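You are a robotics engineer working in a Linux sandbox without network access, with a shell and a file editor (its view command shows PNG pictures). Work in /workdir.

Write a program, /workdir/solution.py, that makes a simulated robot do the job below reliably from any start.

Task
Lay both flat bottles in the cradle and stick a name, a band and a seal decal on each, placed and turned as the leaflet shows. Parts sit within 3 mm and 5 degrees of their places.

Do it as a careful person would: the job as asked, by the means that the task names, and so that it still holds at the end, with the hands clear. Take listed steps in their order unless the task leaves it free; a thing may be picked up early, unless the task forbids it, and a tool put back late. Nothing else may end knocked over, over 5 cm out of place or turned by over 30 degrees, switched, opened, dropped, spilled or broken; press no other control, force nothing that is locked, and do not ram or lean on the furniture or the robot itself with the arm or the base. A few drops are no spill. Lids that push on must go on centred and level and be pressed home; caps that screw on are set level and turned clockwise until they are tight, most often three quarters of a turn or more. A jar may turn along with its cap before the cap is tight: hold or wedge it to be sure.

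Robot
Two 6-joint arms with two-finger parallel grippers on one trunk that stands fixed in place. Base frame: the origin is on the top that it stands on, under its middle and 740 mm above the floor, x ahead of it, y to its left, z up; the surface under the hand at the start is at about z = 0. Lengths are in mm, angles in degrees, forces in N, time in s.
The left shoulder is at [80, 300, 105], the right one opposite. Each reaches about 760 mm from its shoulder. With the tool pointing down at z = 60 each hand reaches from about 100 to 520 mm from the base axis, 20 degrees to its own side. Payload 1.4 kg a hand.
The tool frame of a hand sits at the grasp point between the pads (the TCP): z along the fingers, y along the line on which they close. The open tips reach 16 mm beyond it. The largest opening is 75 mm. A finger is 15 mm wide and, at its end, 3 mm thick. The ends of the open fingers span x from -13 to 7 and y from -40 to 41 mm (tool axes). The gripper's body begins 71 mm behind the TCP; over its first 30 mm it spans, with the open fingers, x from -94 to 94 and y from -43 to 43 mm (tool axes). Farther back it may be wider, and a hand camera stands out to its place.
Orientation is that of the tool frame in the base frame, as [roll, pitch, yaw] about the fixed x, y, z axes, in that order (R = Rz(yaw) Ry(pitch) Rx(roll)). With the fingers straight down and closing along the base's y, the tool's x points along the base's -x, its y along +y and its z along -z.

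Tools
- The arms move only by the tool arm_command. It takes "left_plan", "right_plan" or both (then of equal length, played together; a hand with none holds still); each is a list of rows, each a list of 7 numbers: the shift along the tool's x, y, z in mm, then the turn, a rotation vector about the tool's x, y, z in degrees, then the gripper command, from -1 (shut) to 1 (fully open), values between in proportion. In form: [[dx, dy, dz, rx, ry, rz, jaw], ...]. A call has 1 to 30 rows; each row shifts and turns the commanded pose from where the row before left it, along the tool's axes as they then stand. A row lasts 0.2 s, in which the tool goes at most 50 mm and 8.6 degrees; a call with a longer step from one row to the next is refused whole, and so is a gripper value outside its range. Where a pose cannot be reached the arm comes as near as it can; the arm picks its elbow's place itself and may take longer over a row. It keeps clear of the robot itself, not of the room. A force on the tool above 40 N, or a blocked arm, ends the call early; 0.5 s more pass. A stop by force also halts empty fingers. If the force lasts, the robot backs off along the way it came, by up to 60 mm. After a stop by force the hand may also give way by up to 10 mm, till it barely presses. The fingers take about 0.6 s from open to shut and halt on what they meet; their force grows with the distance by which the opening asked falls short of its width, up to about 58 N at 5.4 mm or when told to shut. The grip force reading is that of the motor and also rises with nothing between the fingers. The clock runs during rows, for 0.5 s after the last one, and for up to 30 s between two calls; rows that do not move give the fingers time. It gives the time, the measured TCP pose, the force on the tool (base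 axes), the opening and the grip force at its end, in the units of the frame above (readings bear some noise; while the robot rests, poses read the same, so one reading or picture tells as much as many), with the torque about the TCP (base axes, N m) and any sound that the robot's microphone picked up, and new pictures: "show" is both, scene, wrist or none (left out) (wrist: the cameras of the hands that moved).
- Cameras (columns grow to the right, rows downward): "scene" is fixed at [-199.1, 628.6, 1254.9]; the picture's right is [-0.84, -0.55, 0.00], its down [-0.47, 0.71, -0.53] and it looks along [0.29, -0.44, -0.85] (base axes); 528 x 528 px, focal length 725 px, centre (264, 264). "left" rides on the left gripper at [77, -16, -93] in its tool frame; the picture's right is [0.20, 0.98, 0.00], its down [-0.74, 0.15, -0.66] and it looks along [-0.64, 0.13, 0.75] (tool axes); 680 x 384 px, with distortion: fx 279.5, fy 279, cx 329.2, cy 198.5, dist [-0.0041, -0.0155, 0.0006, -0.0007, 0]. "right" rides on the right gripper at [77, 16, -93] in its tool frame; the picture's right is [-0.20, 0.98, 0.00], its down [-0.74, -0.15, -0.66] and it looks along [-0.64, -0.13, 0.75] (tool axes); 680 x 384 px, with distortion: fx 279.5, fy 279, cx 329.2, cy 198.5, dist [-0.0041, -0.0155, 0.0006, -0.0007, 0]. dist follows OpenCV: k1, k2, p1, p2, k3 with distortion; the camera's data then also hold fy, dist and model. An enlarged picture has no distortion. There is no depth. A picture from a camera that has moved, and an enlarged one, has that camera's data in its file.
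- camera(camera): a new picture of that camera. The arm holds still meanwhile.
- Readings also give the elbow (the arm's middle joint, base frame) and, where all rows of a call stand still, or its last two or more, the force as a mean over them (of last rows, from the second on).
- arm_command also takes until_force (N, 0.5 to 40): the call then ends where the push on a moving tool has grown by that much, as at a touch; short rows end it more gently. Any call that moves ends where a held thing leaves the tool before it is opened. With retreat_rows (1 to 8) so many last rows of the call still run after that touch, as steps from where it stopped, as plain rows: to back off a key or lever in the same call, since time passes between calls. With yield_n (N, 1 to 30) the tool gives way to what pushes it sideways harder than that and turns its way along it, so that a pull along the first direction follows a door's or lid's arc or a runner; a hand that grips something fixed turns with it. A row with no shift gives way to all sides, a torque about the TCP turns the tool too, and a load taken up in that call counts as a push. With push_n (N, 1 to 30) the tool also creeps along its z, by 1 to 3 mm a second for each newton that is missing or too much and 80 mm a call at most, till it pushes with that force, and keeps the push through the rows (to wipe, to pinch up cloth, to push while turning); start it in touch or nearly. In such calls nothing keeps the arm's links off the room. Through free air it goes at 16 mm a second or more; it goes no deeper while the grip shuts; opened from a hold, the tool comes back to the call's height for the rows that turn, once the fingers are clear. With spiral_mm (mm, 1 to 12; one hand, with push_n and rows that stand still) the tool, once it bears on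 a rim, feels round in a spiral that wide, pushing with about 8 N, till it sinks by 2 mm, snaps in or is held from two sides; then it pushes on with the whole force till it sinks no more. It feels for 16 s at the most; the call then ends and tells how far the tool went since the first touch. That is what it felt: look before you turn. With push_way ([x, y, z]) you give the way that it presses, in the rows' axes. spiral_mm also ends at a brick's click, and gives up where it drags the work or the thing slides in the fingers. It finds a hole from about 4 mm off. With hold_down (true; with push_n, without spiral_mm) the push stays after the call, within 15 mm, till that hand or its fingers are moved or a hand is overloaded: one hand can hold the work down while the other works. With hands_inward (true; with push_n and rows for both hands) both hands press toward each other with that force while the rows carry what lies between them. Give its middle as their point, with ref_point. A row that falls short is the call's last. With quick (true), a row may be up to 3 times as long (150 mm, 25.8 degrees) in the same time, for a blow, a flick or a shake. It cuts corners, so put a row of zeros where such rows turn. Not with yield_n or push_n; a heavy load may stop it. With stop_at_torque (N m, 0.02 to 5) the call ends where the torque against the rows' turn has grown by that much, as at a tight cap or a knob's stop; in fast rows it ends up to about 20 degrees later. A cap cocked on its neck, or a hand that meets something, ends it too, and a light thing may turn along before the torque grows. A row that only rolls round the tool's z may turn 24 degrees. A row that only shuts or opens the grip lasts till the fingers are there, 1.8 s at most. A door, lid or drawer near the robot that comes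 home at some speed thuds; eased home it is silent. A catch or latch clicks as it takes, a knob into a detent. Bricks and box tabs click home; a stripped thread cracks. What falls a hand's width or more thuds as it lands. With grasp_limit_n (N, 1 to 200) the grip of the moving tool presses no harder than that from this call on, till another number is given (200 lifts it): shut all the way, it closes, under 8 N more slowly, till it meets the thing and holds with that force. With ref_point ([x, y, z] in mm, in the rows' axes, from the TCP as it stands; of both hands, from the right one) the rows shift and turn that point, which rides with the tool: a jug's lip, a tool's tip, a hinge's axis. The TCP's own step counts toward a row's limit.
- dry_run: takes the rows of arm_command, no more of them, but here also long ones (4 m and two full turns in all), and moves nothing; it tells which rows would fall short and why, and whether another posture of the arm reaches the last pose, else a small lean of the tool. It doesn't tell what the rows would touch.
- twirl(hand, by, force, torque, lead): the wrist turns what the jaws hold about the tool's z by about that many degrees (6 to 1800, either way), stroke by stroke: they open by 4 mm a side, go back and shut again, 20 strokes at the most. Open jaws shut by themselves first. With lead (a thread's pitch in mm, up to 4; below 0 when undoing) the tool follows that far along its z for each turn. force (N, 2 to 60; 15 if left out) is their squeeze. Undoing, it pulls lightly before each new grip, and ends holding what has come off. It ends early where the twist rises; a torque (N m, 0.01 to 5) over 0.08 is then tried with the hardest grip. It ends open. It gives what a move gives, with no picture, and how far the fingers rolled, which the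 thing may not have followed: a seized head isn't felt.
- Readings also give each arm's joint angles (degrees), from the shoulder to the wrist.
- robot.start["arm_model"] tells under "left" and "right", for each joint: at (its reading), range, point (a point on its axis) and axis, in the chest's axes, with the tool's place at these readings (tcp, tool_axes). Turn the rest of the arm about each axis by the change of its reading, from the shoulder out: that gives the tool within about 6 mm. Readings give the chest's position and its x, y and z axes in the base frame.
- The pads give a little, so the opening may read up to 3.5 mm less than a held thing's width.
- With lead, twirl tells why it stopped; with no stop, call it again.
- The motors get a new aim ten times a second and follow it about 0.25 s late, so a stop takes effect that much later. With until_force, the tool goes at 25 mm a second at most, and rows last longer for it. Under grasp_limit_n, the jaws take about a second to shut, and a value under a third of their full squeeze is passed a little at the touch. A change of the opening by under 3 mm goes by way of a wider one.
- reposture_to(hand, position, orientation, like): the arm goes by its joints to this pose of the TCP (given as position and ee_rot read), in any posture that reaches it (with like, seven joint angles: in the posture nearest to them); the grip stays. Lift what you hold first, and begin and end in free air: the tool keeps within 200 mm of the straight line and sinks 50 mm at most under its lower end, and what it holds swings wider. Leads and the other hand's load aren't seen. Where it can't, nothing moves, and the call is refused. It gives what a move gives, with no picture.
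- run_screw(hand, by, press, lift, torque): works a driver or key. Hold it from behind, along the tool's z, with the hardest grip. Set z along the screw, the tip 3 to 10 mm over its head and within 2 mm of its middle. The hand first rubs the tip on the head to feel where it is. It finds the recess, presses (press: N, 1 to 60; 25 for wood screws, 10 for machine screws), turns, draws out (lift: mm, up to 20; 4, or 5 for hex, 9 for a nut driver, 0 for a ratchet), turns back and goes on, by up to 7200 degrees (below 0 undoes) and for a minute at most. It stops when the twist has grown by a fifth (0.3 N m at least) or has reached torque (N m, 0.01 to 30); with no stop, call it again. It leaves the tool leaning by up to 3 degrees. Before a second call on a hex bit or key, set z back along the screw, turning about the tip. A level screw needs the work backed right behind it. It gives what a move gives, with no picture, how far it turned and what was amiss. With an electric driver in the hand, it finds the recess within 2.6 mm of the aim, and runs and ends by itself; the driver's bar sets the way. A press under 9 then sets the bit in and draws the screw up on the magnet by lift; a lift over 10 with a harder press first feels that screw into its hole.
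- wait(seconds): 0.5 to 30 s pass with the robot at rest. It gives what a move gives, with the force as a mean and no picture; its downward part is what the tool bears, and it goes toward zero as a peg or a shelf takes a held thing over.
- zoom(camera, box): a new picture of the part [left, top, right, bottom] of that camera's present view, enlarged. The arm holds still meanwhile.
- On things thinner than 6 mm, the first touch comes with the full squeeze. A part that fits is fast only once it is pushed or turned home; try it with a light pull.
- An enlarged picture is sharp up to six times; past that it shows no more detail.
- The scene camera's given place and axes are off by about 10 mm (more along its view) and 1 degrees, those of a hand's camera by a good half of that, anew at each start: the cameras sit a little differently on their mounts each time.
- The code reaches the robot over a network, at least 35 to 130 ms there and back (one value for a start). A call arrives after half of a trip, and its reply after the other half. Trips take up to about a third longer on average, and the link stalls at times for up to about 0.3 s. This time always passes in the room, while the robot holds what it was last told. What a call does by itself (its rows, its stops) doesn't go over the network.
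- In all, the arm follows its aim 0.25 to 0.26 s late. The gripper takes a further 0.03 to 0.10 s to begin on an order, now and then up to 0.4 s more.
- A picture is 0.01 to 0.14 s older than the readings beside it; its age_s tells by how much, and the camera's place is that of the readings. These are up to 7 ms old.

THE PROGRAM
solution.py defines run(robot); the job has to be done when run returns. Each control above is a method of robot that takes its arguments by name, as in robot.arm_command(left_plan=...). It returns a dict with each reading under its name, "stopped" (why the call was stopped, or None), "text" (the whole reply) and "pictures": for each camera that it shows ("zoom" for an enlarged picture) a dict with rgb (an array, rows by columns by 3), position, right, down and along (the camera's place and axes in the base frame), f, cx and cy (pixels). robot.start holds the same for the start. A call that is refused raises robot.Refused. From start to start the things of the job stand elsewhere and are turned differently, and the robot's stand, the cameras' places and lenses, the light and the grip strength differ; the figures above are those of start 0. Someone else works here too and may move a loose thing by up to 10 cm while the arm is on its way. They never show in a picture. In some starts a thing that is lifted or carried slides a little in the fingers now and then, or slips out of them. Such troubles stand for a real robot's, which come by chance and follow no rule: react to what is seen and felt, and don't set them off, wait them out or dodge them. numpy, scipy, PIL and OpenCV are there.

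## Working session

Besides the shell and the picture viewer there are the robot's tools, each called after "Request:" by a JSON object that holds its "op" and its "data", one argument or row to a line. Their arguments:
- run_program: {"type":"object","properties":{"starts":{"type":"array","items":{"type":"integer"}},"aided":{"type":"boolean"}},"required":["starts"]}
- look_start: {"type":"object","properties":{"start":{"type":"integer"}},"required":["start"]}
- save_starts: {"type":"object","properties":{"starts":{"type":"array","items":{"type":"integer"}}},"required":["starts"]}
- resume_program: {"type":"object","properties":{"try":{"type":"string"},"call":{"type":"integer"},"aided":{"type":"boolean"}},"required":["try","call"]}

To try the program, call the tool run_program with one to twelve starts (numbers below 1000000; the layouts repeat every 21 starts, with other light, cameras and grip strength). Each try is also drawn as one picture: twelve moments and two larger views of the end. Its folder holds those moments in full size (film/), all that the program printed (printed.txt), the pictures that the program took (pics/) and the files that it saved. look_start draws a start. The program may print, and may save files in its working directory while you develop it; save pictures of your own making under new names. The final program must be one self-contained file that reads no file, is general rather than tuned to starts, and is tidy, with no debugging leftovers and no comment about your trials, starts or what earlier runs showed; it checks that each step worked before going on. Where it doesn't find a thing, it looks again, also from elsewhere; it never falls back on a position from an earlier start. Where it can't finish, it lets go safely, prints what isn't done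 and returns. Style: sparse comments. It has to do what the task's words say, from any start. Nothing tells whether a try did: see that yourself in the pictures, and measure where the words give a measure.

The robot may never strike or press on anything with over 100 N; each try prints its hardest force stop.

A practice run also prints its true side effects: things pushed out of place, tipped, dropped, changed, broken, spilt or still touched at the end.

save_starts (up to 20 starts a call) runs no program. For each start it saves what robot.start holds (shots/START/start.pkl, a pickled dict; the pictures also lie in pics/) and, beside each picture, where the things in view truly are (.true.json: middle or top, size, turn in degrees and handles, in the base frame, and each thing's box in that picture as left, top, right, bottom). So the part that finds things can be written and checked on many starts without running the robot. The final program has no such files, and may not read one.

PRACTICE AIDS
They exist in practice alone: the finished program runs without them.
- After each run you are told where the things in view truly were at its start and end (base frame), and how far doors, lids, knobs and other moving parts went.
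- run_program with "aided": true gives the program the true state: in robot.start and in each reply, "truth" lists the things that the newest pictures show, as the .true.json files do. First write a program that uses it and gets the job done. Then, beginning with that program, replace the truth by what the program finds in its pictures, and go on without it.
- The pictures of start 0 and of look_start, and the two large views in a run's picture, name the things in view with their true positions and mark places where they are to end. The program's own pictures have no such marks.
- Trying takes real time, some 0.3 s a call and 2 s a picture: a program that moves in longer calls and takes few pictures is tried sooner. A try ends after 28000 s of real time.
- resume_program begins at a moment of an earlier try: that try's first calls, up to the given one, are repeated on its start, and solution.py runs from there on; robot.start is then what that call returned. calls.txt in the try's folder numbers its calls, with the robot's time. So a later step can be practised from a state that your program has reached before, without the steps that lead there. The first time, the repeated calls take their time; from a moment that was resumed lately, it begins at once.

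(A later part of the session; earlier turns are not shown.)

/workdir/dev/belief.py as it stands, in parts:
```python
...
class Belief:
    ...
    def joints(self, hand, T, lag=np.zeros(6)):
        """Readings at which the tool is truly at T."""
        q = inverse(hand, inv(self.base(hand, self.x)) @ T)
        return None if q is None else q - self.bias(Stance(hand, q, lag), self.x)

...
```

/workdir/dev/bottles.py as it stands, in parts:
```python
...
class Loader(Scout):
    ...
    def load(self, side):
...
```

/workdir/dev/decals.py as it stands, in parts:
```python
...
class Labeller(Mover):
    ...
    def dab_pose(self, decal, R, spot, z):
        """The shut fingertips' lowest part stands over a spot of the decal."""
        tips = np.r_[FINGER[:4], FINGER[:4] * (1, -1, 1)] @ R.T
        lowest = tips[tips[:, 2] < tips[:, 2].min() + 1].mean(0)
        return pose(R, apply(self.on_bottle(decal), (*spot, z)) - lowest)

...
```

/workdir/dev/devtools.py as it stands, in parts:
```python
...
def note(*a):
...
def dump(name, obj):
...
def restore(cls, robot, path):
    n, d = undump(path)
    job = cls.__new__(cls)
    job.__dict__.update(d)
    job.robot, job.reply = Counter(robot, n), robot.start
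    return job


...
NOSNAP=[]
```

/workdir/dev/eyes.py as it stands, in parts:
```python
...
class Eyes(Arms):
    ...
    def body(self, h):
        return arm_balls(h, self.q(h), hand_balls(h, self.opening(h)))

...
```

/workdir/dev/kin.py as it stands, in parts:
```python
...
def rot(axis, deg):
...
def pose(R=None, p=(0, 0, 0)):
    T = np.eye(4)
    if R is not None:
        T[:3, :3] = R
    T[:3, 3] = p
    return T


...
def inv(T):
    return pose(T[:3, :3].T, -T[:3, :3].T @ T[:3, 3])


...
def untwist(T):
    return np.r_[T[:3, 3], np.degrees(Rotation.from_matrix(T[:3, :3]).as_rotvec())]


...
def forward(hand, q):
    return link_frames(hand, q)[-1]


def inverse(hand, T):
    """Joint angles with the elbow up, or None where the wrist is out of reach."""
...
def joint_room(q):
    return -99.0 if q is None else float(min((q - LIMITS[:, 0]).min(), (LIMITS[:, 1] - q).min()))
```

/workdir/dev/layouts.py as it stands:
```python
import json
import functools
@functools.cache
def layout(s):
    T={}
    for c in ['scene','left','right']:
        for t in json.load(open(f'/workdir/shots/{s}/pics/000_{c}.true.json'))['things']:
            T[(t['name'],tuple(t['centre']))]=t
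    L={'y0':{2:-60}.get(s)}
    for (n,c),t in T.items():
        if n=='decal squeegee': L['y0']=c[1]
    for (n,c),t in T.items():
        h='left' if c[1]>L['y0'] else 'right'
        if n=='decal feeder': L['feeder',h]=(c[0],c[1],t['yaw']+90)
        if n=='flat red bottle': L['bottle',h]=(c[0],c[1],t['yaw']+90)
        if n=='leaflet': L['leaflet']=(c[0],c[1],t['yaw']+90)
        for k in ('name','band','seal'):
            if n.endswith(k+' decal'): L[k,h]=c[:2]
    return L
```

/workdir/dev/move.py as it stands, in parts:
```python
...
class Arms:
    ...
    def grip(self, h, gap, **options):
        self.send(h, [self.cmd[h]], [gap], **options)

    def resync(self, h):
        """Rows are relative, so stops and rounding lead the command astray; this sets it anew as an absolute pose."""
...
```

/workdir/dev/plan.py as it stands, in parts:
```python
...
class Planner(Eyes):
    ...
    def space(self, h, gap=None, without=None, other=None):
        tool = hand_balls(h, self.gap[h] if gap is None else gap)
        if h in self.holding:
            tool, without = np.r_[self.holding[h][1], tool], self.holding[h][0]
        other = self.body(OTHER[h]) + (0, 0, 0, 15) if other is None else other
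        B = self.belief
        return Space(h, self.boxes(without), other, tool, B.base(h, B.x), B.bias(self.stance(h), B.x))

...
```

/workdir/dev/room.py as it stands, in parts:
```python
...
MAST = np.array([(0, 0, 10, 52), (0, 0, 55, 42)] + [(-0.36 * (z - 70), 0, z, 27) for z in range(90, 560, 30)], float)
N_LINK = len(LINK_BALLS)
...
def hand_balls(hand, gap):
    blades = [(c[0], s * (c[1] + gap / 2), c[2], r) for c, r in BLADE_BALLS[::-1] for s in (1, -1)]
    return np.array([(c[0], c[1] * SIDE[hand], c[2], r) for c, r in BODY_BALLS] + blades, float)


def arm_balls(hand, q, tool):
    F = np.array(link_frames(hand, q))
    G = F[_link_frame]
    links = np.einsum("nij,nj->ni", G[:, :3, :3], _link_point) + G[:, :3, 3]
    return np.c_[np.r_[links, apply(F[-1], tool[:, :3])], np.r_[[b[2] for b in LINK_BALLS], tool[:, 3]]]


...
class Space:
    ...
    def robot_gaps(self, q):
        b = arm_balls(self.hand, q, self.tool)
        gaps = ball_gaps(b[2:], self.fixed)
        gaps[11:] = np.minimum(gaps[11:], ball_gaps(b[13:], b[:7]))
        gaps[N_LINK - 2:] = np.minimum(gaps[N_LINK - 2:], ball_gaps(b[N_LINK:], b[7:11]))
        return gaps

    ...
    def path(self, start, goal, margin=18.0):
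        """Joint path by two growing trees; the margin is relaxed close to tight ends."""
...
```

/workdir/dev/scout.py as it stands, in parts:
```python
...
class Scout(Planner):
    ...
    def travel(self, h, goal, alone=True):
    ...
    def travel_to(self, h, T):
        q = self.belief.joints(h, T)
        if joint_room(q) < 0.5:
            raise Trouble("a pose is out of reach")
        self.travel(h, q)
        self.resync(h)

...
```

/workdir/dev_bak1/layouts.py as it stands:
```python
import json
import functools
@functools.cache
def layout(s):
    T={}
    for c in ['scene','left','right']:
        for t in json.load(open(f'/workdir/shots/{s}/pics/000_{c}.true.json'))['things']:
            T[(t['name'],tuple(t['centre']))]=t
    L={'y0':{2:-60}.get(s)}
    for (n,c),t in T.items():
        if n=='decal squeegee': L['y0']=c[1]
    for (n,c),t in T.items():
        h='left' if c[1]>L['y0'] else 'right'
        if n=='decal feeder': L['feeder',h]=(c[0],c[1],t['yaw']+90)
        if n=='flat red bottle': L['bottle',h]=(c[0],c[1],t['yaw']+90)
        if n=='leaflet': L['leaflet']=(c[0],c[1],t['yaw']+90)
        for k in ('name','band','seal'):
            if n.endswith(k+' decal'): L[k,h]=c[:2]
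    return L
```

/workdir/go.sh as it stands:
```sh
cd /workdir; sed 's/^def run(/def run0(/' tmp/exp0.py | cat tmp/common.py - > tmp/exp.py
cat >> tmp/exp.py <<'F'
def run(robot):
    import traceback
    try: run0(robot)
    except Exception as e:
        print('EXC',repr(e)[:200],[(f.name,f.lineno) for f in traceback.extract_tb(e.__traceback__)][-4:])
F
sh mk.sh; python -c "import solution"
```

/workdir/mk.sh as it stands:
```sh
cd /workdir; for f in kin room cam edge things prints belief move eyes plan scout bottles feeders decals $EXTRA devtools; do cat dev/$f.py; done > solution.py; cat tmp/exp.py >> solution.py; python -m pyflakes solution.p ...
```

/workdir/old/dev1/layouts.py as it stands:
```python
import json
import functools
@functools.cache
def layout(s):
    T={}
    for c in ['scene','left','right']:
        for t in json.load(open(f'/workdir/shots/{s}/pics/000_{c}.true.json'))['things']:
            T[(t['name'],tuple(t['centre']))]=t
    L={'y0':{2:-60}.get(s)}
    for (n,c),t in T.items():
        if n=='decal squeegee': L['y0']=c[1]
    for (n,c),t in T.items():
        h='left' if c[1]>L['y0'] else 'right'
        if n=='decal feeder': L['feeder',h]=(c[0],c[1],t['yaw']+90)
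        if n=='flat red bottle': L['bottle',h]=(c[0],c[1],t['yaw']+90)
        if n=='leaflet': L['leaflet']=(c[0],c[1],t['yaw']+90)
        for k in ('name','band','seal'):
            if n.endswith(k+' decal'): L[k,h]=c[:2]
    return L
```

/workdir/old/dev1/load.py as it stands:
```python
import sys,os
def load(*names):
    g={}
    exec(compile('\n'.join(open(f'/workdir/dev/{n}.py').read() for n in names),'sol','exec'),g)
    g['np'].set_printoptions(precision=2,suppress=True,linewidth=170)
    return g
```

```bash
cd /workdir; d=$(ls -d runs/* | tail -1); grep "TRIAL\|lost" $d/log.txt; cat $d/printed.txt
```

```text
926 TRIAL V0 tip [-3.3  3.9] seat 4.7 | 0.98 (-2.9 -2.5) h 1.0 (65.0, 0) | 0.97 (-2.9 -2.5) h 0.9 (65.0, 0) | 0.98 (-2.8 -2.5) h 1.0 (63.0, 0) [-1.8 -0.9  0.2] 
949 TRIAL V1 tip [-4.6  5.1] seat 4.5 | 0.98 (-0.4  0.0) h 0.9 (65.0, 1) | 0.97 (-0.1 -0.2) h 3.6 (64.0, 10) | 0.97 (-0.8 -0.3) h 3.6 (63.0, 9) [-0.7 -1.8 -0.3] 
974 TRIAL V2 tip [-65.6 -43.5] seat 4.6 | 0.98 ( 8.7  0.1) h 1.4 (60.0, 0) | 0.98 ( 8.7  0.1) h 1.4 (60.0, 0) | 0.98 ( 8.7  0.1) h 1.4 (60.0, 0) [3.2 0.9 3.2] 
997 TRIAL V3 tip [-72.7 -38.3] seat 4.6 | 0.98 ( 8.7  0.1) h 1.4 (60.0, 0) | 0.98 ( 8.7  0.1) h 1.4 (60.0, 0) | 0.98 ( 8.7  0.1) h 1.4 (60.0, 0) [ 4.7 -0.4  6.8] 
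1021 TRIAL V0 tip [-77.8 -34.6] seat 4.7 | 0.98 ( 8.7  0.1) h 1.4 (60.0, 0) | 0.98 ( 8.7  0.1) h 1.4 (60.0, 0) | 0.98 ( 8.7  0.1) h 1.4 (60.0, 0) [ 5.  -1.5  4.8] 
1046 TRIAL V1 tip [-82.3 -29.6] seat 4.8 | 0.98 ( 8.7  0.0) h 1.4 (60.0, 0) | 0.98 ( 8.7  0.1) h 1.4 (60.0, 0) | 0.98 ( 8.7  0.1) h 1.4 (60.0, 0) [ 4.5 -0.6  4.7] 
1067 TRIAL V2 tip [-88.  -25.2] seat 4.3 | 0.98 ( 8.7  0.3) h 1.5 (60.0, 0) | 0.98 ( 8.7  0.2) h 1.5 (60.0, 0) | 0.98 ( 8.7  0.2) h 1.5 (60.0, 0) [ 3.5 -2.1  4.2] 
1092 TRIAL V3 tip [-92.4 -19.6] seat 4.4 | 0.98 ( 8.8  0.3) h 1.6 (60.0, 0) | 0.98 ( 8.8  0.3) h 1.6 (60.0, 0) | 0.98 ( 8.8  0.3) h 1.6 (60.0, 0) [ 5.1 -1.   5. ] 
1115 TRIAL V0 tip [-97.7 -15. ] seat 4.5 | 0.98 ( 8.8  0.2) h 1.6 (60.0, 0) | 0.98 ( 8.8  0.2) h 1.6 (60.0, 0) | 0.98 ( 8.8  0.2) h 1.6 (60.0, 0) [4.3 0.3 4.9] 
1141 TRIAL V1 tip [-103.3   -9.3] seat 4.6 | 0.98 ( 8.7  0.2) h 1.6 (60.0, 0) | 0.98 ( 8.7  0.2) h 1.5 (60.0, 0) | 0.98 ( 8.7  0.2) h 1.5 (60.0, 0) [ 4.4 -1.5  4.9] 
1163 TRIAL V2 tip [-109.4   -3. ] seat 4.7 | 0.98 ( 8.7  0.2) h 1.5 (60.0, 0) | 0.98 ( 8.7  0.2) h 1.5 (60.0, 0) | 0.98 ( 8.7  0.1) h 1.5 (60.0, 0) [ 3.  -0.8  4.5] 
1183 TRIAL V3 tip [-117.2    1.7] seat 4.6 | 0.98 ( 8.7  0.2) h 1.6 (60.0, 0) | 0.98 ( 8.7  0.2) h 1.5 (60.0, 0) | 0.98 ( 8.7  0.2) h 1.6 (60.0, 0) [ 2.1 -0.4  3.9] 
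1203 TRIAL V0 tip [-131.     1.3] seat 4.7 | 0.98 ( 8.7  0.2) h 1.6 (60.0, 0) | 0.98 ( 8.7  0.2) h 1.5 (60.0, 0) | 0.98 ( 8.7  0.2) h 1.5 (60.0, 0) [ 0.6 -0.5  4. ] 
1225 TRIAL V1 tip [-139.1    1.6] seat 4.6 | 0.98 ( 8.7  0.2) h 1.5 (60.0, 0) | 0.98 ( 8.7  0.2) h 1.5 (60.0, 0) | 0.98 ( 8.7  0.2) h 1.5 (60.0, 0) [ 1.6 -1.   3.1] 
1246 TRIAL V2 tip [-150.5    1. ] seat 4.6 | 0.98 ( 8.7  0.2) h 1.5 (60.0, 0) | 0.98 ( 8.7  0.2) h 1.5 (60.0, 0) | 0.98 ( 8.7  0.2) h 1.5 (60.0, 0) [ 1.3 -0.2  3.3] 
1267 TRIAL V3 tip [-160.5    1.2] seat 4.6 | 0.98 ( 8.7  0.2) h 1.5 (60.0, 0) | 0.98 ( 8.7  0.2) h 1.5 (60.0, 0) | 0.98 ( 8.7  0.2) h 1.5 (60.0, 0) [-0.4  0.8  3. ] 
1289 TRIAL V0 tip [-229.9  -51. ] seat 4.6 | 0.98 ( 8.7  0.1) h 1.5 (60.0, 0) | 0.98 ( 8.7  0.1) h 1.5 (60.0, 0) | 0.98 ( 8.7  0.1) h 1.5 (60.0, 0) [-3.8 -0.5 -0.2] 
1312 TRIAL V1 tip [-250.8  -58.8] seat 4.7 | 0.98 ( 8.7  0.1) h 1.5 (60.0, 0) | 0.98 ( 8.7  0.1) h 1.5 (60.0, 0) | 0.98 ( 8.7  0.1) h 1.5 (60.0, 0) [ 2.5 -1.2  2.1] 
EXC Trouble('a pose is out of reach') [('run', 2390), ('run0', 2387), ('bench', 2368), ('glide', 910)]
```

```bash
cd /workdir && awk '$1>=935 && $1<=1000' runs/082_start3/log.txt | grep -v " fit" | cut -c1-200; grep -a "^(9[56][0-9]" runs/082_start3/args.txt | cut -c1-330
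```

```text
939   settle 4 [-0.7  0.9  0.3 -0.1 -0.3 -0.4]
941   bear [0.2, 0.0, 5.5] [-1.2  1.8 -3.8  0.6  0.5 -0. ]
944   bear [-1.2, -0.4, 5.8] [-0.3  0.7 -1.5  0.3  0.2  0. ]
949 TRIAL V1 tip [-4.6  5.1] seat 4.5 | 0.98 (-0.4  0.0) h 0.9 (65.0, 1) | 0.97 (-0.1 -0.2) h 3.6 (64.0, 10) | 0.97 (-0.8 -0.3) h 3.6 (63.0, 9) [-0.7 -1.8 -0.3] 
952   settle 2 [ 0.2 -0.5  0.1 -0.  -0.2 -0.1]
960   settle 3 [ 0.   0.2  1.3  0.1 -0.5 -0. ]
965   settle 4 [ 0.4 -0.   1.3  0.   0.2 -0.2]
967   bear [0.7, 0.0, -0.1] [ -8.8  25.4 -34.8   7.6   3.    0.5]
968   bear [0.4, -1.8, 4.1] [ -6.8  18.5 -20.2   5.    1.9   0.4]
974 TRIAL V2 tip [-65.6 -43.5] seat 4.6 | 0.98 ( 8.7  0.1) h 1.4 (60.0, 0) | 0.98 ( 8.7  0.1) h 1.4 (60.0, 0) | 0.98 ( 8.7  0.1) h 1.4 (60.0, 0) [3.2 0.9 3.2] 
978   settle 3 [-1.   3.2 -3.2  1.1  0.4  0.3]
986   settle 3 [ 0.2 -0.4  1.  -0.4 -0.1  0.1]
989   settle 2 [ 0.5  0.1  0.2 -0.3  0.5  0.2]
991   bear [0.6, -0.9, 6.8] [-1.3  0.5 -1.   0.3  0.  -0.1]
997 TRIAL V3 tip [-72.7 -38.3] seat 4.6 | 0.98 ( 8.7  0.1) h 1.4 (60.0, 0) | 0.98 ( 8.7  0.1) h 1.4 (60.0, 0) | 0.98 ( 8.7  0.1) h 1.4 (60.0, 0) [ 4.7 -0.4  6.8] 
(950, 'arm_command', {'left_plan': [[1.9, 10.8, -3.4, -1.2, 0.27, -0.38, -0.76], [0.4, -4.5, 5.9, 1.08, -0.22, -0.53, -0.76], [0.0, -0.0, -0.0, -0.0, -0.0, -0.0, -0.76]]})
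(951, 'arm_command', {'left_plan': [[-0.0, 2.5, 1.3, -0.87, 0.12, 0.48, -0.76], [-0.0, 0.0, 0.0, 0.0, 0.0, 0.0, -0.76]]})
(952, 'arm_command', {'left_plan': [[0.0, 1.7, -1.3, -0.4, 0.07, -0.25, -0.76], [0.0, 0.0, 0.0, 0.0, 0.0, -0.0, -0.76]]})
(953, 'arm_command', {'left_plan': [[0.0, 0.0, 0.0, 0.0, 0.0, 0.0, -1.0]], 'grasp_limit_n': 6})
(954, 'arm_command', {'left_plan': [[0.0, 0.0, 0.0, 0.0, 0.0, 0.0, -1.0]], 'grasp_limit_n': 200})
(955, 'zoom', {'camera': 'right', 'box': [103, 22, 379, 178]})
(956, 'arm_command', {'left_plan': [[-0.6, -1.6, -1.1, 0.93, -0.2, -0.2, -1.0], [-0.1, 4.8, -5.4, -0.67, 0.15, 0.14, -1.0], [0.0, 1.9, -1.9, -0.07, 0.01, 0.02, -1.0], [0.0, 1.1, -0.8, 0.11, -0.02, -0.03, -1.0], [0.1, 2.2, -2.1, -0.12, 0.02, 0.03, -1.0], [0.2, 2.0, -1.0, -0.05, 0.01, 0.01, -1.0], [0.2, 2.1, -1.1, -0.06, 0.02, 0.0
(957, 'arm_command', {'left_plan': [[-2.2, -8.5, -2.4, 0.56, -0.11, -0.11, -1.0], [0.4, 2.7, -0.9, -1.15, 0.23, 0.23, -1.0], [-0.0, -0.0, 0.0, -0.0, 0.0, -0.0, -1.0]]})
(958, 'arm_command', {'left_plan': [[0.3, 1.1, -1.5, -0.28, -0.01, -0.25, -1.0], [0.0, -0.0, 0.0, -0.0, -0.0, 0.0, -1.0]]})
(959, 'arm_command', {'left_plan': [[-1.4, 1.0, -0.2, -0.37, -1.0, -0.06, -1.0], [0.0, -0.0, 0.0, 0.0, 0.0, -0.0, -1.0]]})
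(960, 'arm_command', {'left_plan': [[0.3, 0.6, -0.7, -0.1, 0.11, 0.1, -1.0], [-0.0, 0.0, 0.0, 0.0, -0.0, -0.0, -1.0]]})
(961, 'arm_command', {'left_plan': [[2.3, -1.1, 0.4, -0.09, 0.83, 0.05, -1.0], [-0.8, 0.1, 0.7, 0.01, 0.21, 0.91, -1.0], [-0.5, -3.2, 1.2, 0.29, -0.06, 0.1, -1.0], [3.2, -5.0, 1.4, 0.47, 0.23, -0.47, -1.0], [-1.0, -1.9, -0.1, -0.17, -0.67, -0.21, -1.0], [-0.9, -1.4, 0.1, -0.02, -0.18, 0.2, -1.0], [-0.4, -1.8, -0.0, 0.01, -0.0, -
(962, 'arm_command', {'left_plan': [[1.9, 2.2, -1.5, -0.33, 1.15, 0.1, -1.0], [0.0, 0.0, 0.0, 0.0, 0.0, -0.0, -1.0]]})
(963, 'arm_command', {'left_plan': [[-0.8, -0.2, -0.8, 0.07, -0.17, -0.04, -1.0], [-0.0, -0.0, -0.0, 0.0, -0.0, 0.0, -1.0]]})
(964, 'arm_command', {'left_plan': [[-0.2, 0.6, -0.5, -0.13, -0.05, 0.01, -1.0], [-0.0, -0.0, -0.0, 0.0, -0.0, 0.0, -1.0]]})
(965, 'arm_command', {'left_plan': [[-0.0, 0.5, -0.6, -0.11, 0.02, 0.02, -1.0], [-0.0, 0.0, 0.0, 0.0, 0.0, -0.0, -1.0]]})
(966, 'arm_command', {'left_plan': [[-0.3, -2.4, 1.3, -0.01, 0.0, 0.0, -1.0], [-0.6, -0.9, 0.9, -0.2, -0.61, 0.13, -1.0], [-0.9, -8.9, 8.9, 1.44, -0.58, -0.34, -1.0], [-0.0, -1.6, 1.4, 0.07, -0.02, -0.01, -1.0], [-0.0, -0.7, 0.5, -0.09, 0.02, 0.02, -1.0], [-0.0, -0.0, 0.0, 0.0, 0.0, -0.0, -1.0]]})
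(967, 'arm_command', {'left_plan': [[-1.8, -5.0, -1.7, 1.21, 0.06, -0.47, -1.0], [-1.6, -10.0, 2.9, 1.82, -0.43, -0.62, -1.0], [-1.6, -9.9, 2.8, 1.82, -0.41, -0.62, -1.0], [-1.5, -9.9, 2.9, 1.81, -0.42, -0.62, -1.0], [-1.5, -9.8, 2.9, 1.82, -0.4, -0.62, -1.0], [0.0, 0.0, -0.0, 0.0, 0.0, 0.0, -1.0], [0.0, 0.0, -0.0, 0.0, 0.0, 0.0
(968, 'arm_command', {'left_plan': [[0.1, 0.9, -0.3, 0.2, 0.02, 0.22, -1.0], [-1.2, -8.7, 2.7, 1.62, -0.36, -0.54, -1.0], [-1.3, -8.7, 2.8, 1.61, -0.36, -0.55, -1.0], [-1.2, -8.6, 2.8, 1.62, -0.36, -0.55, -1.0], [-1.1, -8.6, 2.8, 1.62, -0.35, -0.55, -1.0], [-0.0, -0.0, 0.0, 0.0, -0.0, -0.0, -1.0], [-0.0, -0.0, 0.0, 0.0, -0.0, -0
(969, 'arm_command', {'left_plan': [[0.6, 5.9, -2.3, -1.02, 0.25, 0.4, -1.0], [0.6, 5.8, -2.4, -1.03, 0.25, 0.4, -1.0], [0.6, 5.9, -2.3, -1.02, 0.26, 0.4, -1.0]]})
```

```bash
cd /workdir && cat > tmp/exp0.py <<'EOF'
def run(robot):
    import pickle
    J=restore(Dev,robot,'/workdir/runs/075_start3/letgo_907.pkl')
    NOSNAP.append(1)
    decal,pinch,place,height=J.extra; h='right'; out=[]; rng=np.random.default_rng(0)
    def ask(q):
        v=untwist(inv(forward(h,J.cmd[h]))@forward(h,q))
        r=robot.dry_run(right_plan=[[*map(float,v),float(J.gap[h]/37.5-1)]])
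        return r['text']
    J.grip(h,0)
    R0=rot('z',90)@rot('y',180)
    T=J.dab_pose(decal,rot('x',-40)@rot('y',180),(12,0),40); note(J.space(h).robot_gaps(J.belief.joints(h,T)).min())
    T2=J.dab_pose(decal,rot('x',40)@rot('y',180),(12,0),40); note(J.space(h).robot_gaps(J.belief.joints(h,T2)).min())
    J.travel_to(h,max((T,T2),key=lambda T:J.space(h).robot_gaps(J.belief.joints(h,T)).min()))
    sp=J.space(h,other=J.body('left'))
    n=0
    while n<130:
        R=rot('y',rng.uniform(-25,25))@rot('x',rng.uniform(-10,50))@rot('z',rng.choice((0,180,0,180,90,-90))+rng.uniform(-25,25))@rot('y',180)
        q=J.belief.joints(h,J.dab_pose(decal,R,(rng.uniform(5,30),rng.uniform(-10,10)),rng.uniform(0,20)))
        if joint_room(q)<4: continue
        g=sp.robot_gaps(q)
        if not -12<g.min()<30: continue
        t=ask(q); n+=1; out.append(('hands',q,J.q('left'),0,t))
        if n<4: note(t)
    J.grip(h,75); J.travel(h,J.belief.joints(h,pose(rot('y',180),(150,-480,120))),False); J.resync(h)
    sp=J.space(h,other=J.body('left')); n=0
    while n<220:
        R=rot('z',rng.uniform(0,360))@rot('y',180+rng.uniform(-40,40))@rot('z',rng.choice((0,180)))
        a=rng.uniform(-120,100); r=rng.uniform(90,220)
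        q=inverse(h,pose(R,(60+r*math.cos(math.radians(a)),-300+r*math.sin(math.radians(a)),rng.uniform(15,90))))
        if joint_room(q)<4: continue
        g=sp.robot_gaps(q)
        if not 0<g.min()<55: continue
        t=ask(q); n+=1; out.append(('base',q,J.q('left'),75,t))
        if n<4: note(t)
    pickle.dump(out,open('keepout.pkl','wb'))
EOF
sh go.sh
```

```text
(no output)
```

Request:
{"op": "resume_program", "data": {
  "try": "075_start3",
  "call": 907,
  "aided": true
}}

```text
start 3: the program ran to its end; ended at 1505 s after 358 calls; force stops 0; side effects: dc seal is still touched; picture: runs/083_start3/film.png
truly, at the start (base frame, mm): flat red bottle middle [280.0, 294.0, 17.0], turned -98.0 degrees; band decal middle [129.0, 201.0, 75.0], turned 9.0 degrees; name decal middle [142.0, 161.0, 75.0], turned -81.0 degrees; blue seal decal middle [143.0, 116.0, 75.0], turned 9.0 degrees; flat red bottle middle [299.0, -386.0, 17.0], turned -103.0 degrees; band decal middle [274.0, -153.0, 75.0], turned -24.0 degrees; name decal middle [263.0, -193.0, 75.0], turned -114.0 degrees; green seal decal middle [239.0, -231.0, 75.0], turned -24.0 degrees; decal feeder middle [291.0, -209.0, 38.0], turned -114.0 degrees; name decal carton middle [560.0, -390.0, 35.0], turned -87.0 degrees; decal feeder middle [174.0, 163.0, 38.0], turned -81.0 degrees; decal squeegee middle [315.0, -60.0, 30.0], turned -90.0 degrees; leaflet middle [502.0, -46.0, 133.0], turned -86.0 degrees; seal decal carton middle [550.0, -565.0, 35.0], turned -95.0 degrees
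truly, at the end (base frame, mm): flat red bottle middle [167.0, 9.0, 43.0], turned -90.0 degrees; band decal middle [99.0, 9.0, 60.0], turned -90.0 degrees; name decal middle [147.0, 9.0, 60.0], turned -90.0 degrees; blue seal decal middle [197.0, 8.0, 60.0], turned -90.0 degrees; flat red bottle middle [179.0, -128.0, 43.0], turned -90.0 degrees; band decal middle [111.0, -127.0, 60.0], turned -90.0 degrees; name decal middle [160.0, -127.0, 60.0], turned -90.0 degrees; green seal decal middle [256.0, 531.0, 265.0], turned 47.0 degrees; decal feeder middle [319.0, -234.0, 38.0], turned -126.0 degrees; seal decal carton middle [550.0, -565.0, 35.0], turned -95.0 degrees; name decal carton middle [560.0, -390.0, 35.0], turned -87.0 degrees; decal feeder middle [280.0, 155.0, 38.0], turned -126.0 degrees
```

```bash
cd /workdir; d=$(ls -d runs/* | tail -1); cat $d/log.txt | cut -c1-600; cat $d/printed.txt; cat dev/load.py; head -30 tmp/p1.py
```

```text
908 -32.61871298545692
908 4.786460094222754
912 every row is in reach
912 every row is in reach
912 every row is in reach
915 right hand would fall short: row 1 (row 1: the arm would meet the robot's body; short by 198.0 mm and 71.0 degrees; another posture of the arm reaches the last pose)
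915 right hand would fall short: row 1 (row 1: the arm would meet the robot's body; short by 231.0 mm and 44.0 degrees; another posture of the arm reaches the last pose)
915 every row is in reach
import sys,os
def load(*names):
    g={"OFFLINE":1}
    exec(compile('\n'.join(open(f'/workdir/dev/{n}.py').read() for n in names),'sol','exec'),g)
    g['np'].set_printoptions(precision=2,suppress=True,linewidth=170)
    return g
import sys; sys.path.insert(0,'dev')
from load import load; G=load('kin','room','cam','edge','things','prints','belief','move','eyes','plan','scout','bottles','feeders','devtools'); globals().update(G)
from layouts import layout
import pickle,time
def world(s,seated=True):
    L=layout(s)
    class R: start=pickle.load(open(f'shots/{s}/start.pkl','rb'))
    E=Mover(R); B=E.belief
    B.set(CRADLE,(1,1,1),(165,L['y0'],0))
    for h in SIDE:
        B.set(('feeder',h),(1,1,1),L['feeder',h])
        B.set(('bottle',h),(1,1,1),(168,L['y0']+68*SIDE[h],0) if seated else L['bottle',h]); B.rest['bottle',h]=26 if seated else 0
    E.leaflet=flat_pose(*L['leaflet'])@flat_pose(-96,0,0)
    return E
if __name__=='__main__':
  for s in map(int,sys.argv[1:]):
    E=world(s); out=''; t=time.time()
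    for kind in DECALS:
        for side in SIDE:
            d=(kind,side); o=E.choose_pinch(d,E.on_feeder(d),E.on_bottle(d)); del E.slots[d]
            out+=f'{kind[0]}{side[0]}:'+(f'{o[0][1].hand[0].upper()}{o[0][1].flip} {o[0][1].skew:+3d} {o[0][1].pick}/{o[0][1].lay} c{o[0][0]:2.0f} n{len(o):<2d}' if o else '-------------------- ')+'| '
    print(f'{s:2d}',out,round(time.time()-t),flush=True)
```

```bash
cd /workdir && cp runs/083_start3/keepout.pkl tmp/keep_base.pkl; cat > tmp/ko.py <<'EOF'
import sys; sys.path.insert(0,'tmp')
from p1 import *
D=[d for d in pickle.load(open(sys.argv[1],'rb')) if d[0]==sys.argv[2]]
rows=[]
for tag,q,ql,gap,t in D:
    b=arm_balls('right',q,hand_balls('right',gap)); o=arm_balls('left',ql,hand_balls('left',0))
    def pair(a,b,ia,ib):
        d=np.linalg.norm(a[:,None,:3]-b[None,:,:3],axis=2)-a[:,3:]-b[:,3]; i,j=np.unravel_index(d.argmin(),d.shape); return d.min(),i+ia,j+ib
    c=[(*pair(b[13:],b[:7],13,0),'own'),(*pair(b[N_LINK:],b[7:11],N_LINK,7),'own2'),(*pair(b[2:],o,2,0),'other'),(*pair(b[2:],MAST,2,0),'mast')]
    m=min(c); rows.append((round(m[0],1),int(m[1]),int(m[2]),m[3],'OK' if 'every row' in t else t.split('row 1: ')[-1][:70],q.round()))
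for r in sorted(rows,key=lambda r:r[0]): 
    if len(sys.argv)>3 or r[4]!='OK' or r[0]<22: print(*r)
print(len(rows))
EOF
python tmp/ko.py tmp/keep_base.pkl base | cut -c1-170; sed -i "s/    J.travel_to(h,max((T,T2),key=lambda T:J.space(h).robot_gaps(J.belief.joints(h,T)).min()))/    J.travel(h,J.belief.joints(h,J.dab_pose(decal,rot('x',45)@rot('y',180),(35,0),50)),False); J.resync(h)/; s/while n<220/while n<0/; s/    J.grip(h,75); J.travel.*//; s/while n<130/while n<200/; s/-12<g.min()<30/-15<g.min()<30/" tmp/exp0.py; sh go.sh
```

```text
0.1 35 1 own the arm would meet the robot's body; short by 39.0 mm and 5.0 degrees; [-50. -18. 149.  59.  96. -33.]
0.3 36 1 own the arm would meet the robot's body; short by 92.0 mm and 56.0 degrees [  31.  -34.  155.   57.   98. -110.]
0.4 35 3 own OK [-21.   2. 129.  77.  94.  -8.]
0.7 35 1 own the arm would meet the robot's body; short by 5.0 mm and 3.0 degrees;  [-80. -30. 142.  45.  82. -19.]
0.9 35 2 own OK [  9. -10. 131.  74.  94. -15.]
1.0 46 1 own the arm would meet the robot's body; short by 26.0 mm and 12.0 degrees [ -31.  -32.  139.   81.   61. -106.]
1.4 47 1 own the arm would meet the robot's body; short by 12.0 mm and 17.0 degrees [-80. -36. 141.  74. 104.  86.]
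1.8 41 1 own the arm would meet the robot's body; short by 49.0 mm and 16.0 degrees [-20. -26. 145.  69.  74.  61.]
1.9 47 1 own the arm would meet the robot's body; short by 6.0 mm and 10.0 degrees; [-49. -34. 139.  81. 122. 101.]
2.1 42 1 own the arm would meet the robot's body; short by 185.0 mm and 90.0 degree [ 93. -19. 143.  69. 104. -48.]
2.1 35 1 own the arm would meet the robot's body; short by 172.0 mm and 30.0 degree [ 43. -46. 156.  29.  89.  -1.]
2.5 35 2 own the arm would meet the robot's body; short by 174.0 mm and 39.0 degree [ 62.  -2. 131.  76.  89.   1.]
2.9 44 1 own the arm would meet the robot's body; short by 27.0 mm and 3.0 degrees; [-82. -31. 142.  72.  96. -68.]
3.0 41 1 own the arm would meet the robot's body; short by 26.0 mm and 14.0 degrees [-33. -30. 148.  65.  80.  74.]
3.5 30 1 own the arm would meet the robot's body; short by 104.0 mm and 34.0 degree [ 14. -53. 156.  56. 123.  55.]
3.9 35 2 own the arm would meet the robot's body; short by 76.0 mm and 9.0 degrees; [ 26. -10. 130.  74.  90.   2.]
4.3 36 1 mast the arm would meet the robot's body; short by 290.0 mm and 68.0 degree [ 82.   7. 122.  59.  92. -11.]
4.6 43 1 own the arm would meet the robot's body; short by 7.0 mm and 5.0 degrees;  [-66. -18. 143.  71.  70.  50.]
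5.0 35 1 own OK [-65. -13. 136.  53.  90.  -7.]
5.7 46 1 own the arm would meet the robot's body; short by 3.0 mm and 1.0 degrees;  [-11. -12. 138.  79. 113. -40.]
5.7 52 1 own the arm would meet the robot's body; short by 4.0 mm and 0.0 degrees;  [-28. -20. 135.  77.  98. -35.]
5.7 36 1 own the arm would meet the robot's body; short by 129.0 mm and 78.0 degree [  49.  -36.  140.   75.   91. -114.]
5.8 36 1 own the arm would meet the robot's body; short by 29.0 mm and 19.0 degrees [ 51. -33. 149.  66. 125. -86.]
6.5 35 1 own the arm would meet the robot's body; short by 4.0 mm and 3.0 degrees;  [-90. -17. 142.  59.  89.  16.]
6.5 35 3 own OK [-11.  -0. 131.  81. 101. -18.]
6.5 50 1 own the arm would meet the robot's body; short by 3.0 mm and 1.0 degrees;  [ -5. -17. 137.  75. 100. -36.]
6.5 35 2 own OK [  9. -23. 132.  66.  90.   3.]
6.7 37 1 own the arm would meet the robot's body; short by 255.0 mm and 30.0 degree [ 59. -35. 144.  68.  68.  98.]
6.8 35 1 own the arm would meet the robot's body; short by 250.0 mm and 80.0 degree [ 86. -11. 141.  52.  91. -27.]
7.2 35 3 own OK [ 10. -11. 128.  79.  89.   3.]
7.3 46 1 own the arm would meet the robot's body; short by 8.0 mm and 3.0 degrees;  [-74. -33. 139.  77.  70. -99.]
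7.4 43 1 own the arm would meet the robot's body; short by 170.0 mm and 23.0 degree [ 14. -10. 147.  60.  73.  42.]
7.6 46 1 own the arm would meet the robot's body; short by 102.0 mm and 43.0 degree [ 56. -12. 139.  71. 106. -39.]
7.7 41 1 own joint 6 at its end (1 is at the shoulder); short by 69.0 mm and 114.0  [-104.  -31.  143.   69.   83.   75.]
7.7 40 1 own the arm would meet the robot's body; short by 11.0 mm and 5.0 degrees; [ -23.  -27.  145.   70.   67. -109.]
7.9 55 1 own the arm would meet the robot's body; short by 107.0 mm and 15.0 degree [ 13.   1. 131.  81.  77.  20.]
8.1 46 1 own the arm would meet the robot's body; short by 9.0 mm and 3.0 degrees;  [-78. -38. 141.  70.  84. -39.]
8.2 35 1 own OK [-79. -24. 144.  39.  87.  -9.]
8.2 43 1 own the arm would meet the robot's body; short by 234.0 mm and 22.0 degree [ 83. -29. 143.  64.  92.  52.]
8.6 35 1 own OK [-92. -26. 135.  58.  85. -21.]
8.6 35 3 own the arm would meet the robot's body; short by 120.0 mm and 37.0 degree [ 54.  -9. 131.  78.  97. -20.]
9.5 35 1 own the arm would meet the robot's body; short by 83.0 mm and 25.0 degrees [ -8. -48. 157.  40. 107.  26.]
9.6 43 1 own the arm would meet the robot's body; short by 3.0 mm and 2.0 degrees;  [-46. -20. 147.  62.  78.  57.]
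9.8 35 2 own OK [-48.  -4. 128.  72.  94. -13.]
10.1 52 1 own the arm would meet the robot's body; short by 185.0 mm and 96.0 degree [ 57. -33. 135.  81.  73. -98.]
10.5 35 2 own OK [-107.   -5.  127.   72.   92.   -7.]
10.8 42 1 own the arm would meet the robot's body; short by 46.0 mm and 15.0 degrees [-125.  -36.  153.   58.   56.  -81.]
11.2 35 1 own the arm would meet the robot's body; short by 233.0 mm and 50.0 degree [109. -50. 144.  64. 109.  39.]
11.3 41 1 own the arm would meet the robot's body; short by 111.0 mm and 56.0 degree [  4. -28. 148.  65. 116.  99.]
11.6 37 1 own joint 6 at its end (1 is at the shoulder); short by 84.0 mm and 84.0 d [-124.  -30.  153.   57.   76.   91.]
12.0 57 1 own the arm would meet the robot's body; short by 22.0 mm and 19.0 degrees [-104.    3.  130.   81.   82.   12.]
12.4 43 1 own the arm would meet the robot's body; short by 45.0 mm and 46.0 degrees [-26. -48. 143.  69. 122.  63.]
12.4 35 1 own the arm would meet the robot's body; short by 47.0 mm and 15.0 degrees [-22. -32. 143.  50.  97.  21.]
12.5 42 1 own OK [-64. -38. 142.  71.  53. -82.]
12.6 43 1 own the arm would meet the robot's body; short by 222.0 mm and 11.0 degree [ 82. -31. 146.  62. 106.  79.]
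12.8 35 1 own the arm would meet the robot's body; short by 89.0 mm and 24.0 degrees [-12. -39. 148.  59.  98.  34.]
12.9 43 1 own the arm would meet the robot's body; short by 4.0 mm and 4.0 degrees;  [-53. -41. 142.  67. 106.  52.]
12.9 36 1 own the arm would meet the robot's body; short by 97.0 mm and 61.0 degrees [  55.  -39.  155.   55.  118. -109.]
13.6 38 1 own the arm would meet the robot's body; short by 5.0 mm and 2.0 degrees;  [-42. -28. 147.  63. 101. -83.]
14.6 35 3 own OK [-98.   6. 123.  83.  98. -13.]
14.7 37 1 own OK [  3. -30. 145.  66.  62.  86.]
14.9 35 3 own the arm would meet the robot's body; short by 194.0 mm and 40.0 degree [ 69.  -9. 130.  77.  88.   8.]
15.0 41 1 own the arm would meet the robot's body; short by 230.0 mm and 23.0 degree [ 42. -14. 147.  64.  65.  55.]
15.4 35 2 own OK [-90.  -2. 127.  72.  90.   1.]
16.1 35 3 own the arm would meet the robot's body; short by 95.0 mm and 13.0 degrees [ 36.  -7. 127.  78.  88.   5.]
16.2 36 1 mast the arm would meet the robot's body; short by 279.0 mm and 44.0 degree [ 88. -10. 139.  52.  89.  27.]
16.9 42 1 own the arm would meet the robot's body; short by 64.0 mm and 18.0 degrees [-127.  -32.  150.   57.   64.  -78.]
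17.1 42 1 own OK [-53. -35. 145.  64.  60. -77.]
17.1 14 3 mast the arm would meet the robot's body; short by 252.0 mm and 100.0 degre [ 92.   7. 125.  68. 117. -51.]
17.1 42 1 own OK [-41. -31. 142.  64.  78. -69.]
17.3 43 1 own joint 6 at its end (1 is at the shoulder); short by 126.0 mm and 107.0 [-128.  -27.  146.   59.   94.   70.]
17.3 43 1 own the arm would meet the robot's body; short by 188.0 mm and 23.0 degree [ 78. -46. 148.  60. 113.  50.]
17.4 39 1 own the arm would meet the robot's body; short by 233.0 mm and 21.0 degree [ 53. -26. 152.  56.  74.  80.]
17.4 37 1 own the arm would meet the robot's body; short by 262.0 mm and 19.0 degree [ 74. -28. 149.  58.  82.  99.]
17.8 42 1 own OK [-52. -32. 139.  72.  65. -87.]
18.0 42 1 own the arm would meet the robot's body; short by 20.0 mm and 6.0 degrees; [-104.  -35.  144.   62.   73.  -59.]
18.2 43 1 own OK [-23.  -6. 144.  60.  75.  38.]
18.7 30 1 own the arm would meet the robot's body; short by 68.0 mm and 63.0 degrees [-60. -45. 156.  48. 116.  50.]
18.9 35 2 own the arm would meet the robot's body; short by 213.0 mm and 41.0 degree [ 73.  -1. 137.  69.  83.  15.]
19.2 42 1 own OK [-58. -32. 150.  53.  75. -60.]
19.2 41 1 own joint 6 at its end (1 is at the shoulder); short by 119.0 mm and 117.0 [-80. -21. 147.  66. 126. 109.]
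19.2 43 1 own OK [-58. -14. 146.  58.  76.  52.]
19.3 43 1 own the arm would meet the robot's body; short by 258.0 mm and 30.0 degree [109. -33. 147.  59. 116.  75.]
19.4 15 7 mast the arm would meet the robot's body; short by 235.0 mm and 109.0 degre [113. -23. 133.  73.  93. -42.]
19.4 47 1 own the arm would meet the robot's body; short by 214.0 mm and 10.0 degree [ 52. -21. 136.  73.  78.  55.]
19.8 44 1 own the arm would meet the robot's body; short by 200.0 mm and 100.0 degre [  86.  -29.  136.   76.   75. -103.]
19.8 35 1 own the arm would meet the robot's body; short by 260.0 mm and 90.0 degree [ 81. -28. 144.  50.  77. -44.]
19.8 57 0 own the arm would meet the robot's body; short by 49.0 mm and 46.0 degrees [-126.    6.  132.   77.   78.   16.]
20.0 47 1 own the arm would meet the robot's body; short by 176.0 mm and 18.0 degree [ 46. -30. 137.  72.  95.  76.]
20.0 35 2 own the arm would meet the robot's body; short by 182.0 mm and 53.0 degree [ 63. -14. 133.  65.  92. -27.]
20.1 43 1 own OK [-33. -30. 139.  72. 115.  93.]
20.1 35 1 own OK [-92. -12. 133.  54.  89. -11.]
20.1 42 1 own the arm would meet the robot's body; short by 39.0 mm and 6.0 degrees; [-64. -14. 139.  69. 107. -50.]
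20.3 35 2 own OK [-47.  -5. 131.  63.  89.   4.]
20.4 51 1 own OK [-81. -22. 134.  74.  85.  39.]
20.9 35 2 own the arm would meet the robot's body; short by 192.0 mm and 36.0 degree [ 61. -10. 125.  73.  90.   2.]
20.9 37 0 own the arm would meet the robot's body; short by 53.0 mm and 87.0 degrees [-120.  -24.  158.   51.   54.   81.]
21.1 53 1 own the arm would meet the robot's body; short by 8.0 mm and 9.0 degrees;  [-87.  -7. 132.  76.  77.  30.]
21.2 35 1 own OK [-42. -28. 138.  42.  85.  -9.]
21.3 37 3 mast the arm would meet the robot's body; short by 305.0 mm and 106.0 degre [ 93. -18. 135.  51.  77. -48.]
21.4 35 1 own OK [-40. -38. 149.  43.  58. -47.]
21.5 19 1 own OK [  -1.  -38.  154.   53.  121. -111.]
21.5 42 1 own the arm would meet the robot's body; short by 231.0 mm and 119.0 degre [128.  -5. 145.  63. 119. -49.]
21.8 35 3 own the arm would meet the robot's body; short by 222.0 mm and 54.0 degree [ 86.  -9. 126.  77.  88.   7.]
22.0 43 1 own the arm would meet the robot's body; short by 35.0 mm and 37.0 degrees [-117.  -14.  144.   59.   81.   45.]
22.4 35 1 own the arm would meet the robot's body; short by 273.0 mm and 47.0 degree [ 85. -35. 146.  41. 102.  22.]
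23.2 42 1 own the arm would meet the robot's body; short by 249.0 mm and 99.0 degree [ 62. -34. 153.  53.  56. -75.]
23.4 43 1 own the arm would meet the robot's body; short by 114.0 mm and 26.0 degree [ 22. -42. 145.  60. 116.  55.]
23.9 36 1 own the arm would meet the robot's body; short by 10.0 mm and 2.0 degrees; [ -79.  -26.  147.   57.   97. -106.]
24.2 57 0 mast the arm would meet the robot's body; short by 283.0 mm and 84.0 degree [ 138.  -36.  163.   41.  126. -110.]
25.0 41 1 own the arm would meet the robot's body; short by 225.0 mm and 26.0 degree [ 47. -25. 149.  56.  88.  87.]
25.3 15 1 mast the arm would meet the robot's body; short by 235.0 mm and 86.0 degree [ 86.  15. 126.  66. 111. -35.]
26.3 35 2 own the arm would meet the robot's body; short by 241.0 mm and 46.0 degree [ 72.   4. 131.  61.  88.   6.]
26.6 47 1 own the arm would meet the robot's body; short by 216.0 mm and 15.0 degree [ 63. -21. 135.  70.  86.  41.]
27.2 35 1 own the arm would meet the robot's body; short by 198.0 mm and 27.0 degree [ 70. -45. 157.  40. 113.  37.]
28.9 44 1 own the arm would meet the robot's body; short by 206.0 mm and 97.0 degree [  88.  -26.  133.   78.   71. -107.]
29.3 40 1 own the arm would meet the robot's body; short by 15.0 mm and 3.0 degrees; [-51. -20. 146.  58. 102. -70.]
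29.4 43 1 own the arm would meet the robot's body; short by 120.0 mm and 14.0 degree [ 10. -20. 140.  62.  88.  39.]
29.8 56 1 mast the arm would meet the robot's body; short by 291.0 mm and 28.0 degree [ 55.   1. 131.  66.  57.  60.]
30.5 35 3 own the arm would meet the robot's body; short by 210.0 mm and 75.0 degree [ 88.   9. 125.  77. 103. -21.]
30.5 43 1 own the arm would meet the robot's body; short by 210.0 mm and 24.0 degree [ 66. -25. 141.  66. 114.  94.]
30.7 37 1 mast the arm would meet the robot's body; short by 261.0 mm and 112.0 degre [ 91. -12. 138.  57.  96. -70.]
31.0 35 1 own the arm would meet the robot's body; short by 157.0 mm and 20.0 degree [ 29. -40. 156.  36. 110.  32.]
31.4 35 2 own the arm would meet the robot's body; short by 231.0 mm and 44.0 degree [ 68. -13. 125.  65.  90.   1.]
32.0 56 0 mast the arm would meet the robot's body; short by 283.0 mm and 26.0 degree [ 54.  -1. 143.  49.  60.  69.]
32.0 46 1 own the arm would meet the robot's body; short by 133.0 mm and 53.0 degree [ 56. -22. 135.  68.  93. -56.]
32.3 43 1 own the arm would meet the robot's body; short by 159.0 mm and 31.0 degree [ 47. -28. 139.  69. 123.  88.]
32.6 41 1 own the arm would meet the robot's body; short by 5.0 mm and 8.0 degrees;  [-89. -16. 146.  58.  69.  69.]
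32.8 15 6 mast the arm would meet the robot's body; short by 268.0 mm and 21.0 degree [103. -26. 136.  66. 108.  80.]
32.8 43 1 own the arm would meet the robot's body; short by 103.0 mm and 16.0 degree [ -4.  -4. 139.  63.  81.  26.]
33.3 19 1 own the arm would meet the robot's body; short by 28.0 mm and 9.0 degrees; [ -64.  -29.  157.   44.  111. -110.]
35.1 40 1 own the arm would meet the robot's body; short by 263.0 mm and 110.0 degre [129. -18. 145.  60. 111. -73.]
36.6 44 1 own the arm would meet the robot's body; short by 143.0 mm and 67.0 degree [ 70. -21. 135.  71. 102. -66.]
37.2 43 1 own the arm would meet the robot's body; short by 6.0 mm and 7.0 degrees;  [-88. -16. 140.  59.  86.  49.]
37.4 56 0 mast the arm would meet the robot's body; short by 285.0 mm and 29.0 degree [ 64.  20. 109.  76.  75.  29.]
37.7 35 1 own the arm would meet the robot's body; short by 170.0 mm and 20.0 degree [ 48. -12. 131.  55.  91.   9.]
38.0 35 1 own the arm would meet the robot's body; short by 290.0 mm and 77.0 degree [ 71. -22. 140.  41.  76. -32.]
38.0 43 1 own the arm would meet the robot's body; short by 90.0 mm and 25.0 degrees [ 12. -38. 140.  62. 113.  55.]
38.4 42 1 own the arm would meet the robot's body; short by 142.0 mm and 54.0 degree [ 59. -10. 139.  61. 101. -49.]
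38.8 40 1 own the arm would meet the robot's body; short by 167.0 mm and 82.0 degree [ 77. -15. 144.  60. 114. -69.]
39.5 42 1 own the arm would meet the robot's body; short by 198.0 mm and 71.0 degree [ 64. -26. 137.  63.  83. -51.]
42.0 15 6 mast the arm would meet the robot's body; short by 261.0 mm and 118.0 degre [ 96. -23. 137.  64.  83. -70.]
42.4 43 1 own joint 6 at its end (1 is at the shoulder); short by 103.0 mm and 117.0 [-100.  -23.  139.   63.  106.   86.]
42.8 35 1 own the arm would meet the robot's body; short by 102.0 mm and 22.0 degree [ 10. -36. 144.  54. 109.  45.]
43.2 43 1 own the arm would meet the robot's body; short by 100.0 mm and 97.0 degree [-143.   -5.  145.   56.   62.   58.]
43.4 43 1 own the arm would meet the robot's body; short by 7.0 mm and 7.0 degrees;  [-81. -16. 143.  53.  89.  37.]
43.6 47 1 own joint 6 at its end (1 is at the shoulder); short by 103.0 mm and 113.0 [-100.  -25.  134.   71.  110.   91.]
45.5 15 5 mast the arm would meet the robot's body; short by 216.0 mm and 97.0 degree [ 90. -10. 132.  69. 111. -63.]
48.4 42 1 own the arm would meet the robot's body; short by 203.0 mm and 82.0 degree [ 46. -20. 143.  57.  68. -89.]
48.4 30 1 own the arm would meet the robot's body; short by 65.0 mm and 40.0 degrees [-25. -32. 154.  40. 115.  52.]
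49.2 35 1 own the arm would meet the robot's body; short by 129.0 mm and 13.0 degree [ 47. -21. 129.  59.  94.  17.]
49.3 42 1 own the arm would meet the robot's body; short by 225.0 mm and 80.0 degree [ 64. -20. 144.  51.  81. -59.]
51.0 35 2 own the arm would meet the robot's body; short by 134.0 mm and 7.0 degrees [ 23.  -5. 133.  65.  83.  25.]
51.3 35 1 own the arm would meet the robot's body; short by 225.0 mm and 22.0 degree [ 64. -21. 142.  43.  99.  31.]
51.4 16 1 own the arm would meet the robot's body; short by 178.0 mm and 90.0 degree [  77.  -26.  159.   35.  121. -111.]
51.8 39 1 own joint 6 at its end (1 is at the shoulder); short by 61.0 mm and 112.0  [-89. -20. 137.  63.  93.  96.]
52.4 47 1 own the arm would meet the robot's body; short by 244.0 mm and 20.0 degree [ 78. -24. 132.  67.  96.  50.]
53.9 35 4 own the arm would meet the robot's body; short by 221.0 mm and 39.0 degree [ 64.  13. 110.  82.  88.   5.]
54.5 45 1 own the arm would meet the robot's body; short by 263.0 mm and 4.0 degrees [ 73. -19. 134.  67.  85.  74.]
220
```

Request:
{"op": "resume_program", "data": {
  "try": "075_start3",
  "call": 907,
  "aided": true
}}

```text
start 3: the program ran to its end; ended at 1481 s after 203 calls; force stops 0; side effects: dc seal is still touched; picture: runs/084_start3/film.png
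truly, at the start (base frame, mm): flat red bottle middle [280.0, 294.0, 17.0], turned -98.0 degrees; band decal middle [129.0, 201.0, 75.0], turned 9.0 degrees; name decal middle [142.0, 161.0, 75.0], turned -81.0 degrees; blue seal decal middle [143.0, 116.0, 75.0], turned 9.0 degrees; flat red bottle middle [299.0, -386.0, 17.0], turned -103.0 degrees; band decal middle [274.0, -153.0, 75.0], turned -24.0 degrees; name decal middle [263.0, -193.0, 75.0], turned -114.0 degrees; green seal decal middle [239.0, -231.0, 75.0], turned -24.0 degrees; decal feeder middle [291.0, -209.0, 38.0], turned -114.0 degrees; name decal carton middle [560.0, -390.0, 35.0], turned -87.0 degrees; decal feeder middle [174.0, 163.0, 38.0], turned -81.0 degrees; decal squeegee middle [315.0, -60.0, 30.0], turned -90.0 degrees; leaflet middle [502.0, -46.0, 133.0], turned -86.0 degrees; seal decal carton middle [550.0, -565.0, 35.0], turned -95.0 degrees
truly, at the end (base frame, mm): flat red bottle middle [167.0, 9.0, 43.0], turned -90.0 degrees; band decal middle [99.0, 9.0, 60.0], turned -90.0 degrees; name decal middle [147.0, 9.0, 60.0], turned -90.0 degrees; blue seal decal middle [197.0, 8.0, 60.0], turned -90.0 degrees; flat red bottle middle [172.0, -127.0, 43.0], turned -90.0 degrees; band decal middle [104.0, -127.0, 60.0], turned -90.0 degrees; name decal middle [152.0, -127.0, 60.0], turned -90.0 degrees; green seal decal middle [201.0, -130.0, 65.0], turned -90.0 degrees; decal squeegee middle [315.0, -60.0, 30.0], turned -90.0 degrees; decal feeder middle [319.0, -234.0, 38.0], turned -126.0 degrees; decal feeder middle [280.0, 155.0, 38.0], turned -126.0 degrees; leaflet middle [502.0, -46.0, 133.0], turned -86.0 degrees; name decal carton middle [560.0, -390.0, 35.0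], turned -87.0 degrees
```

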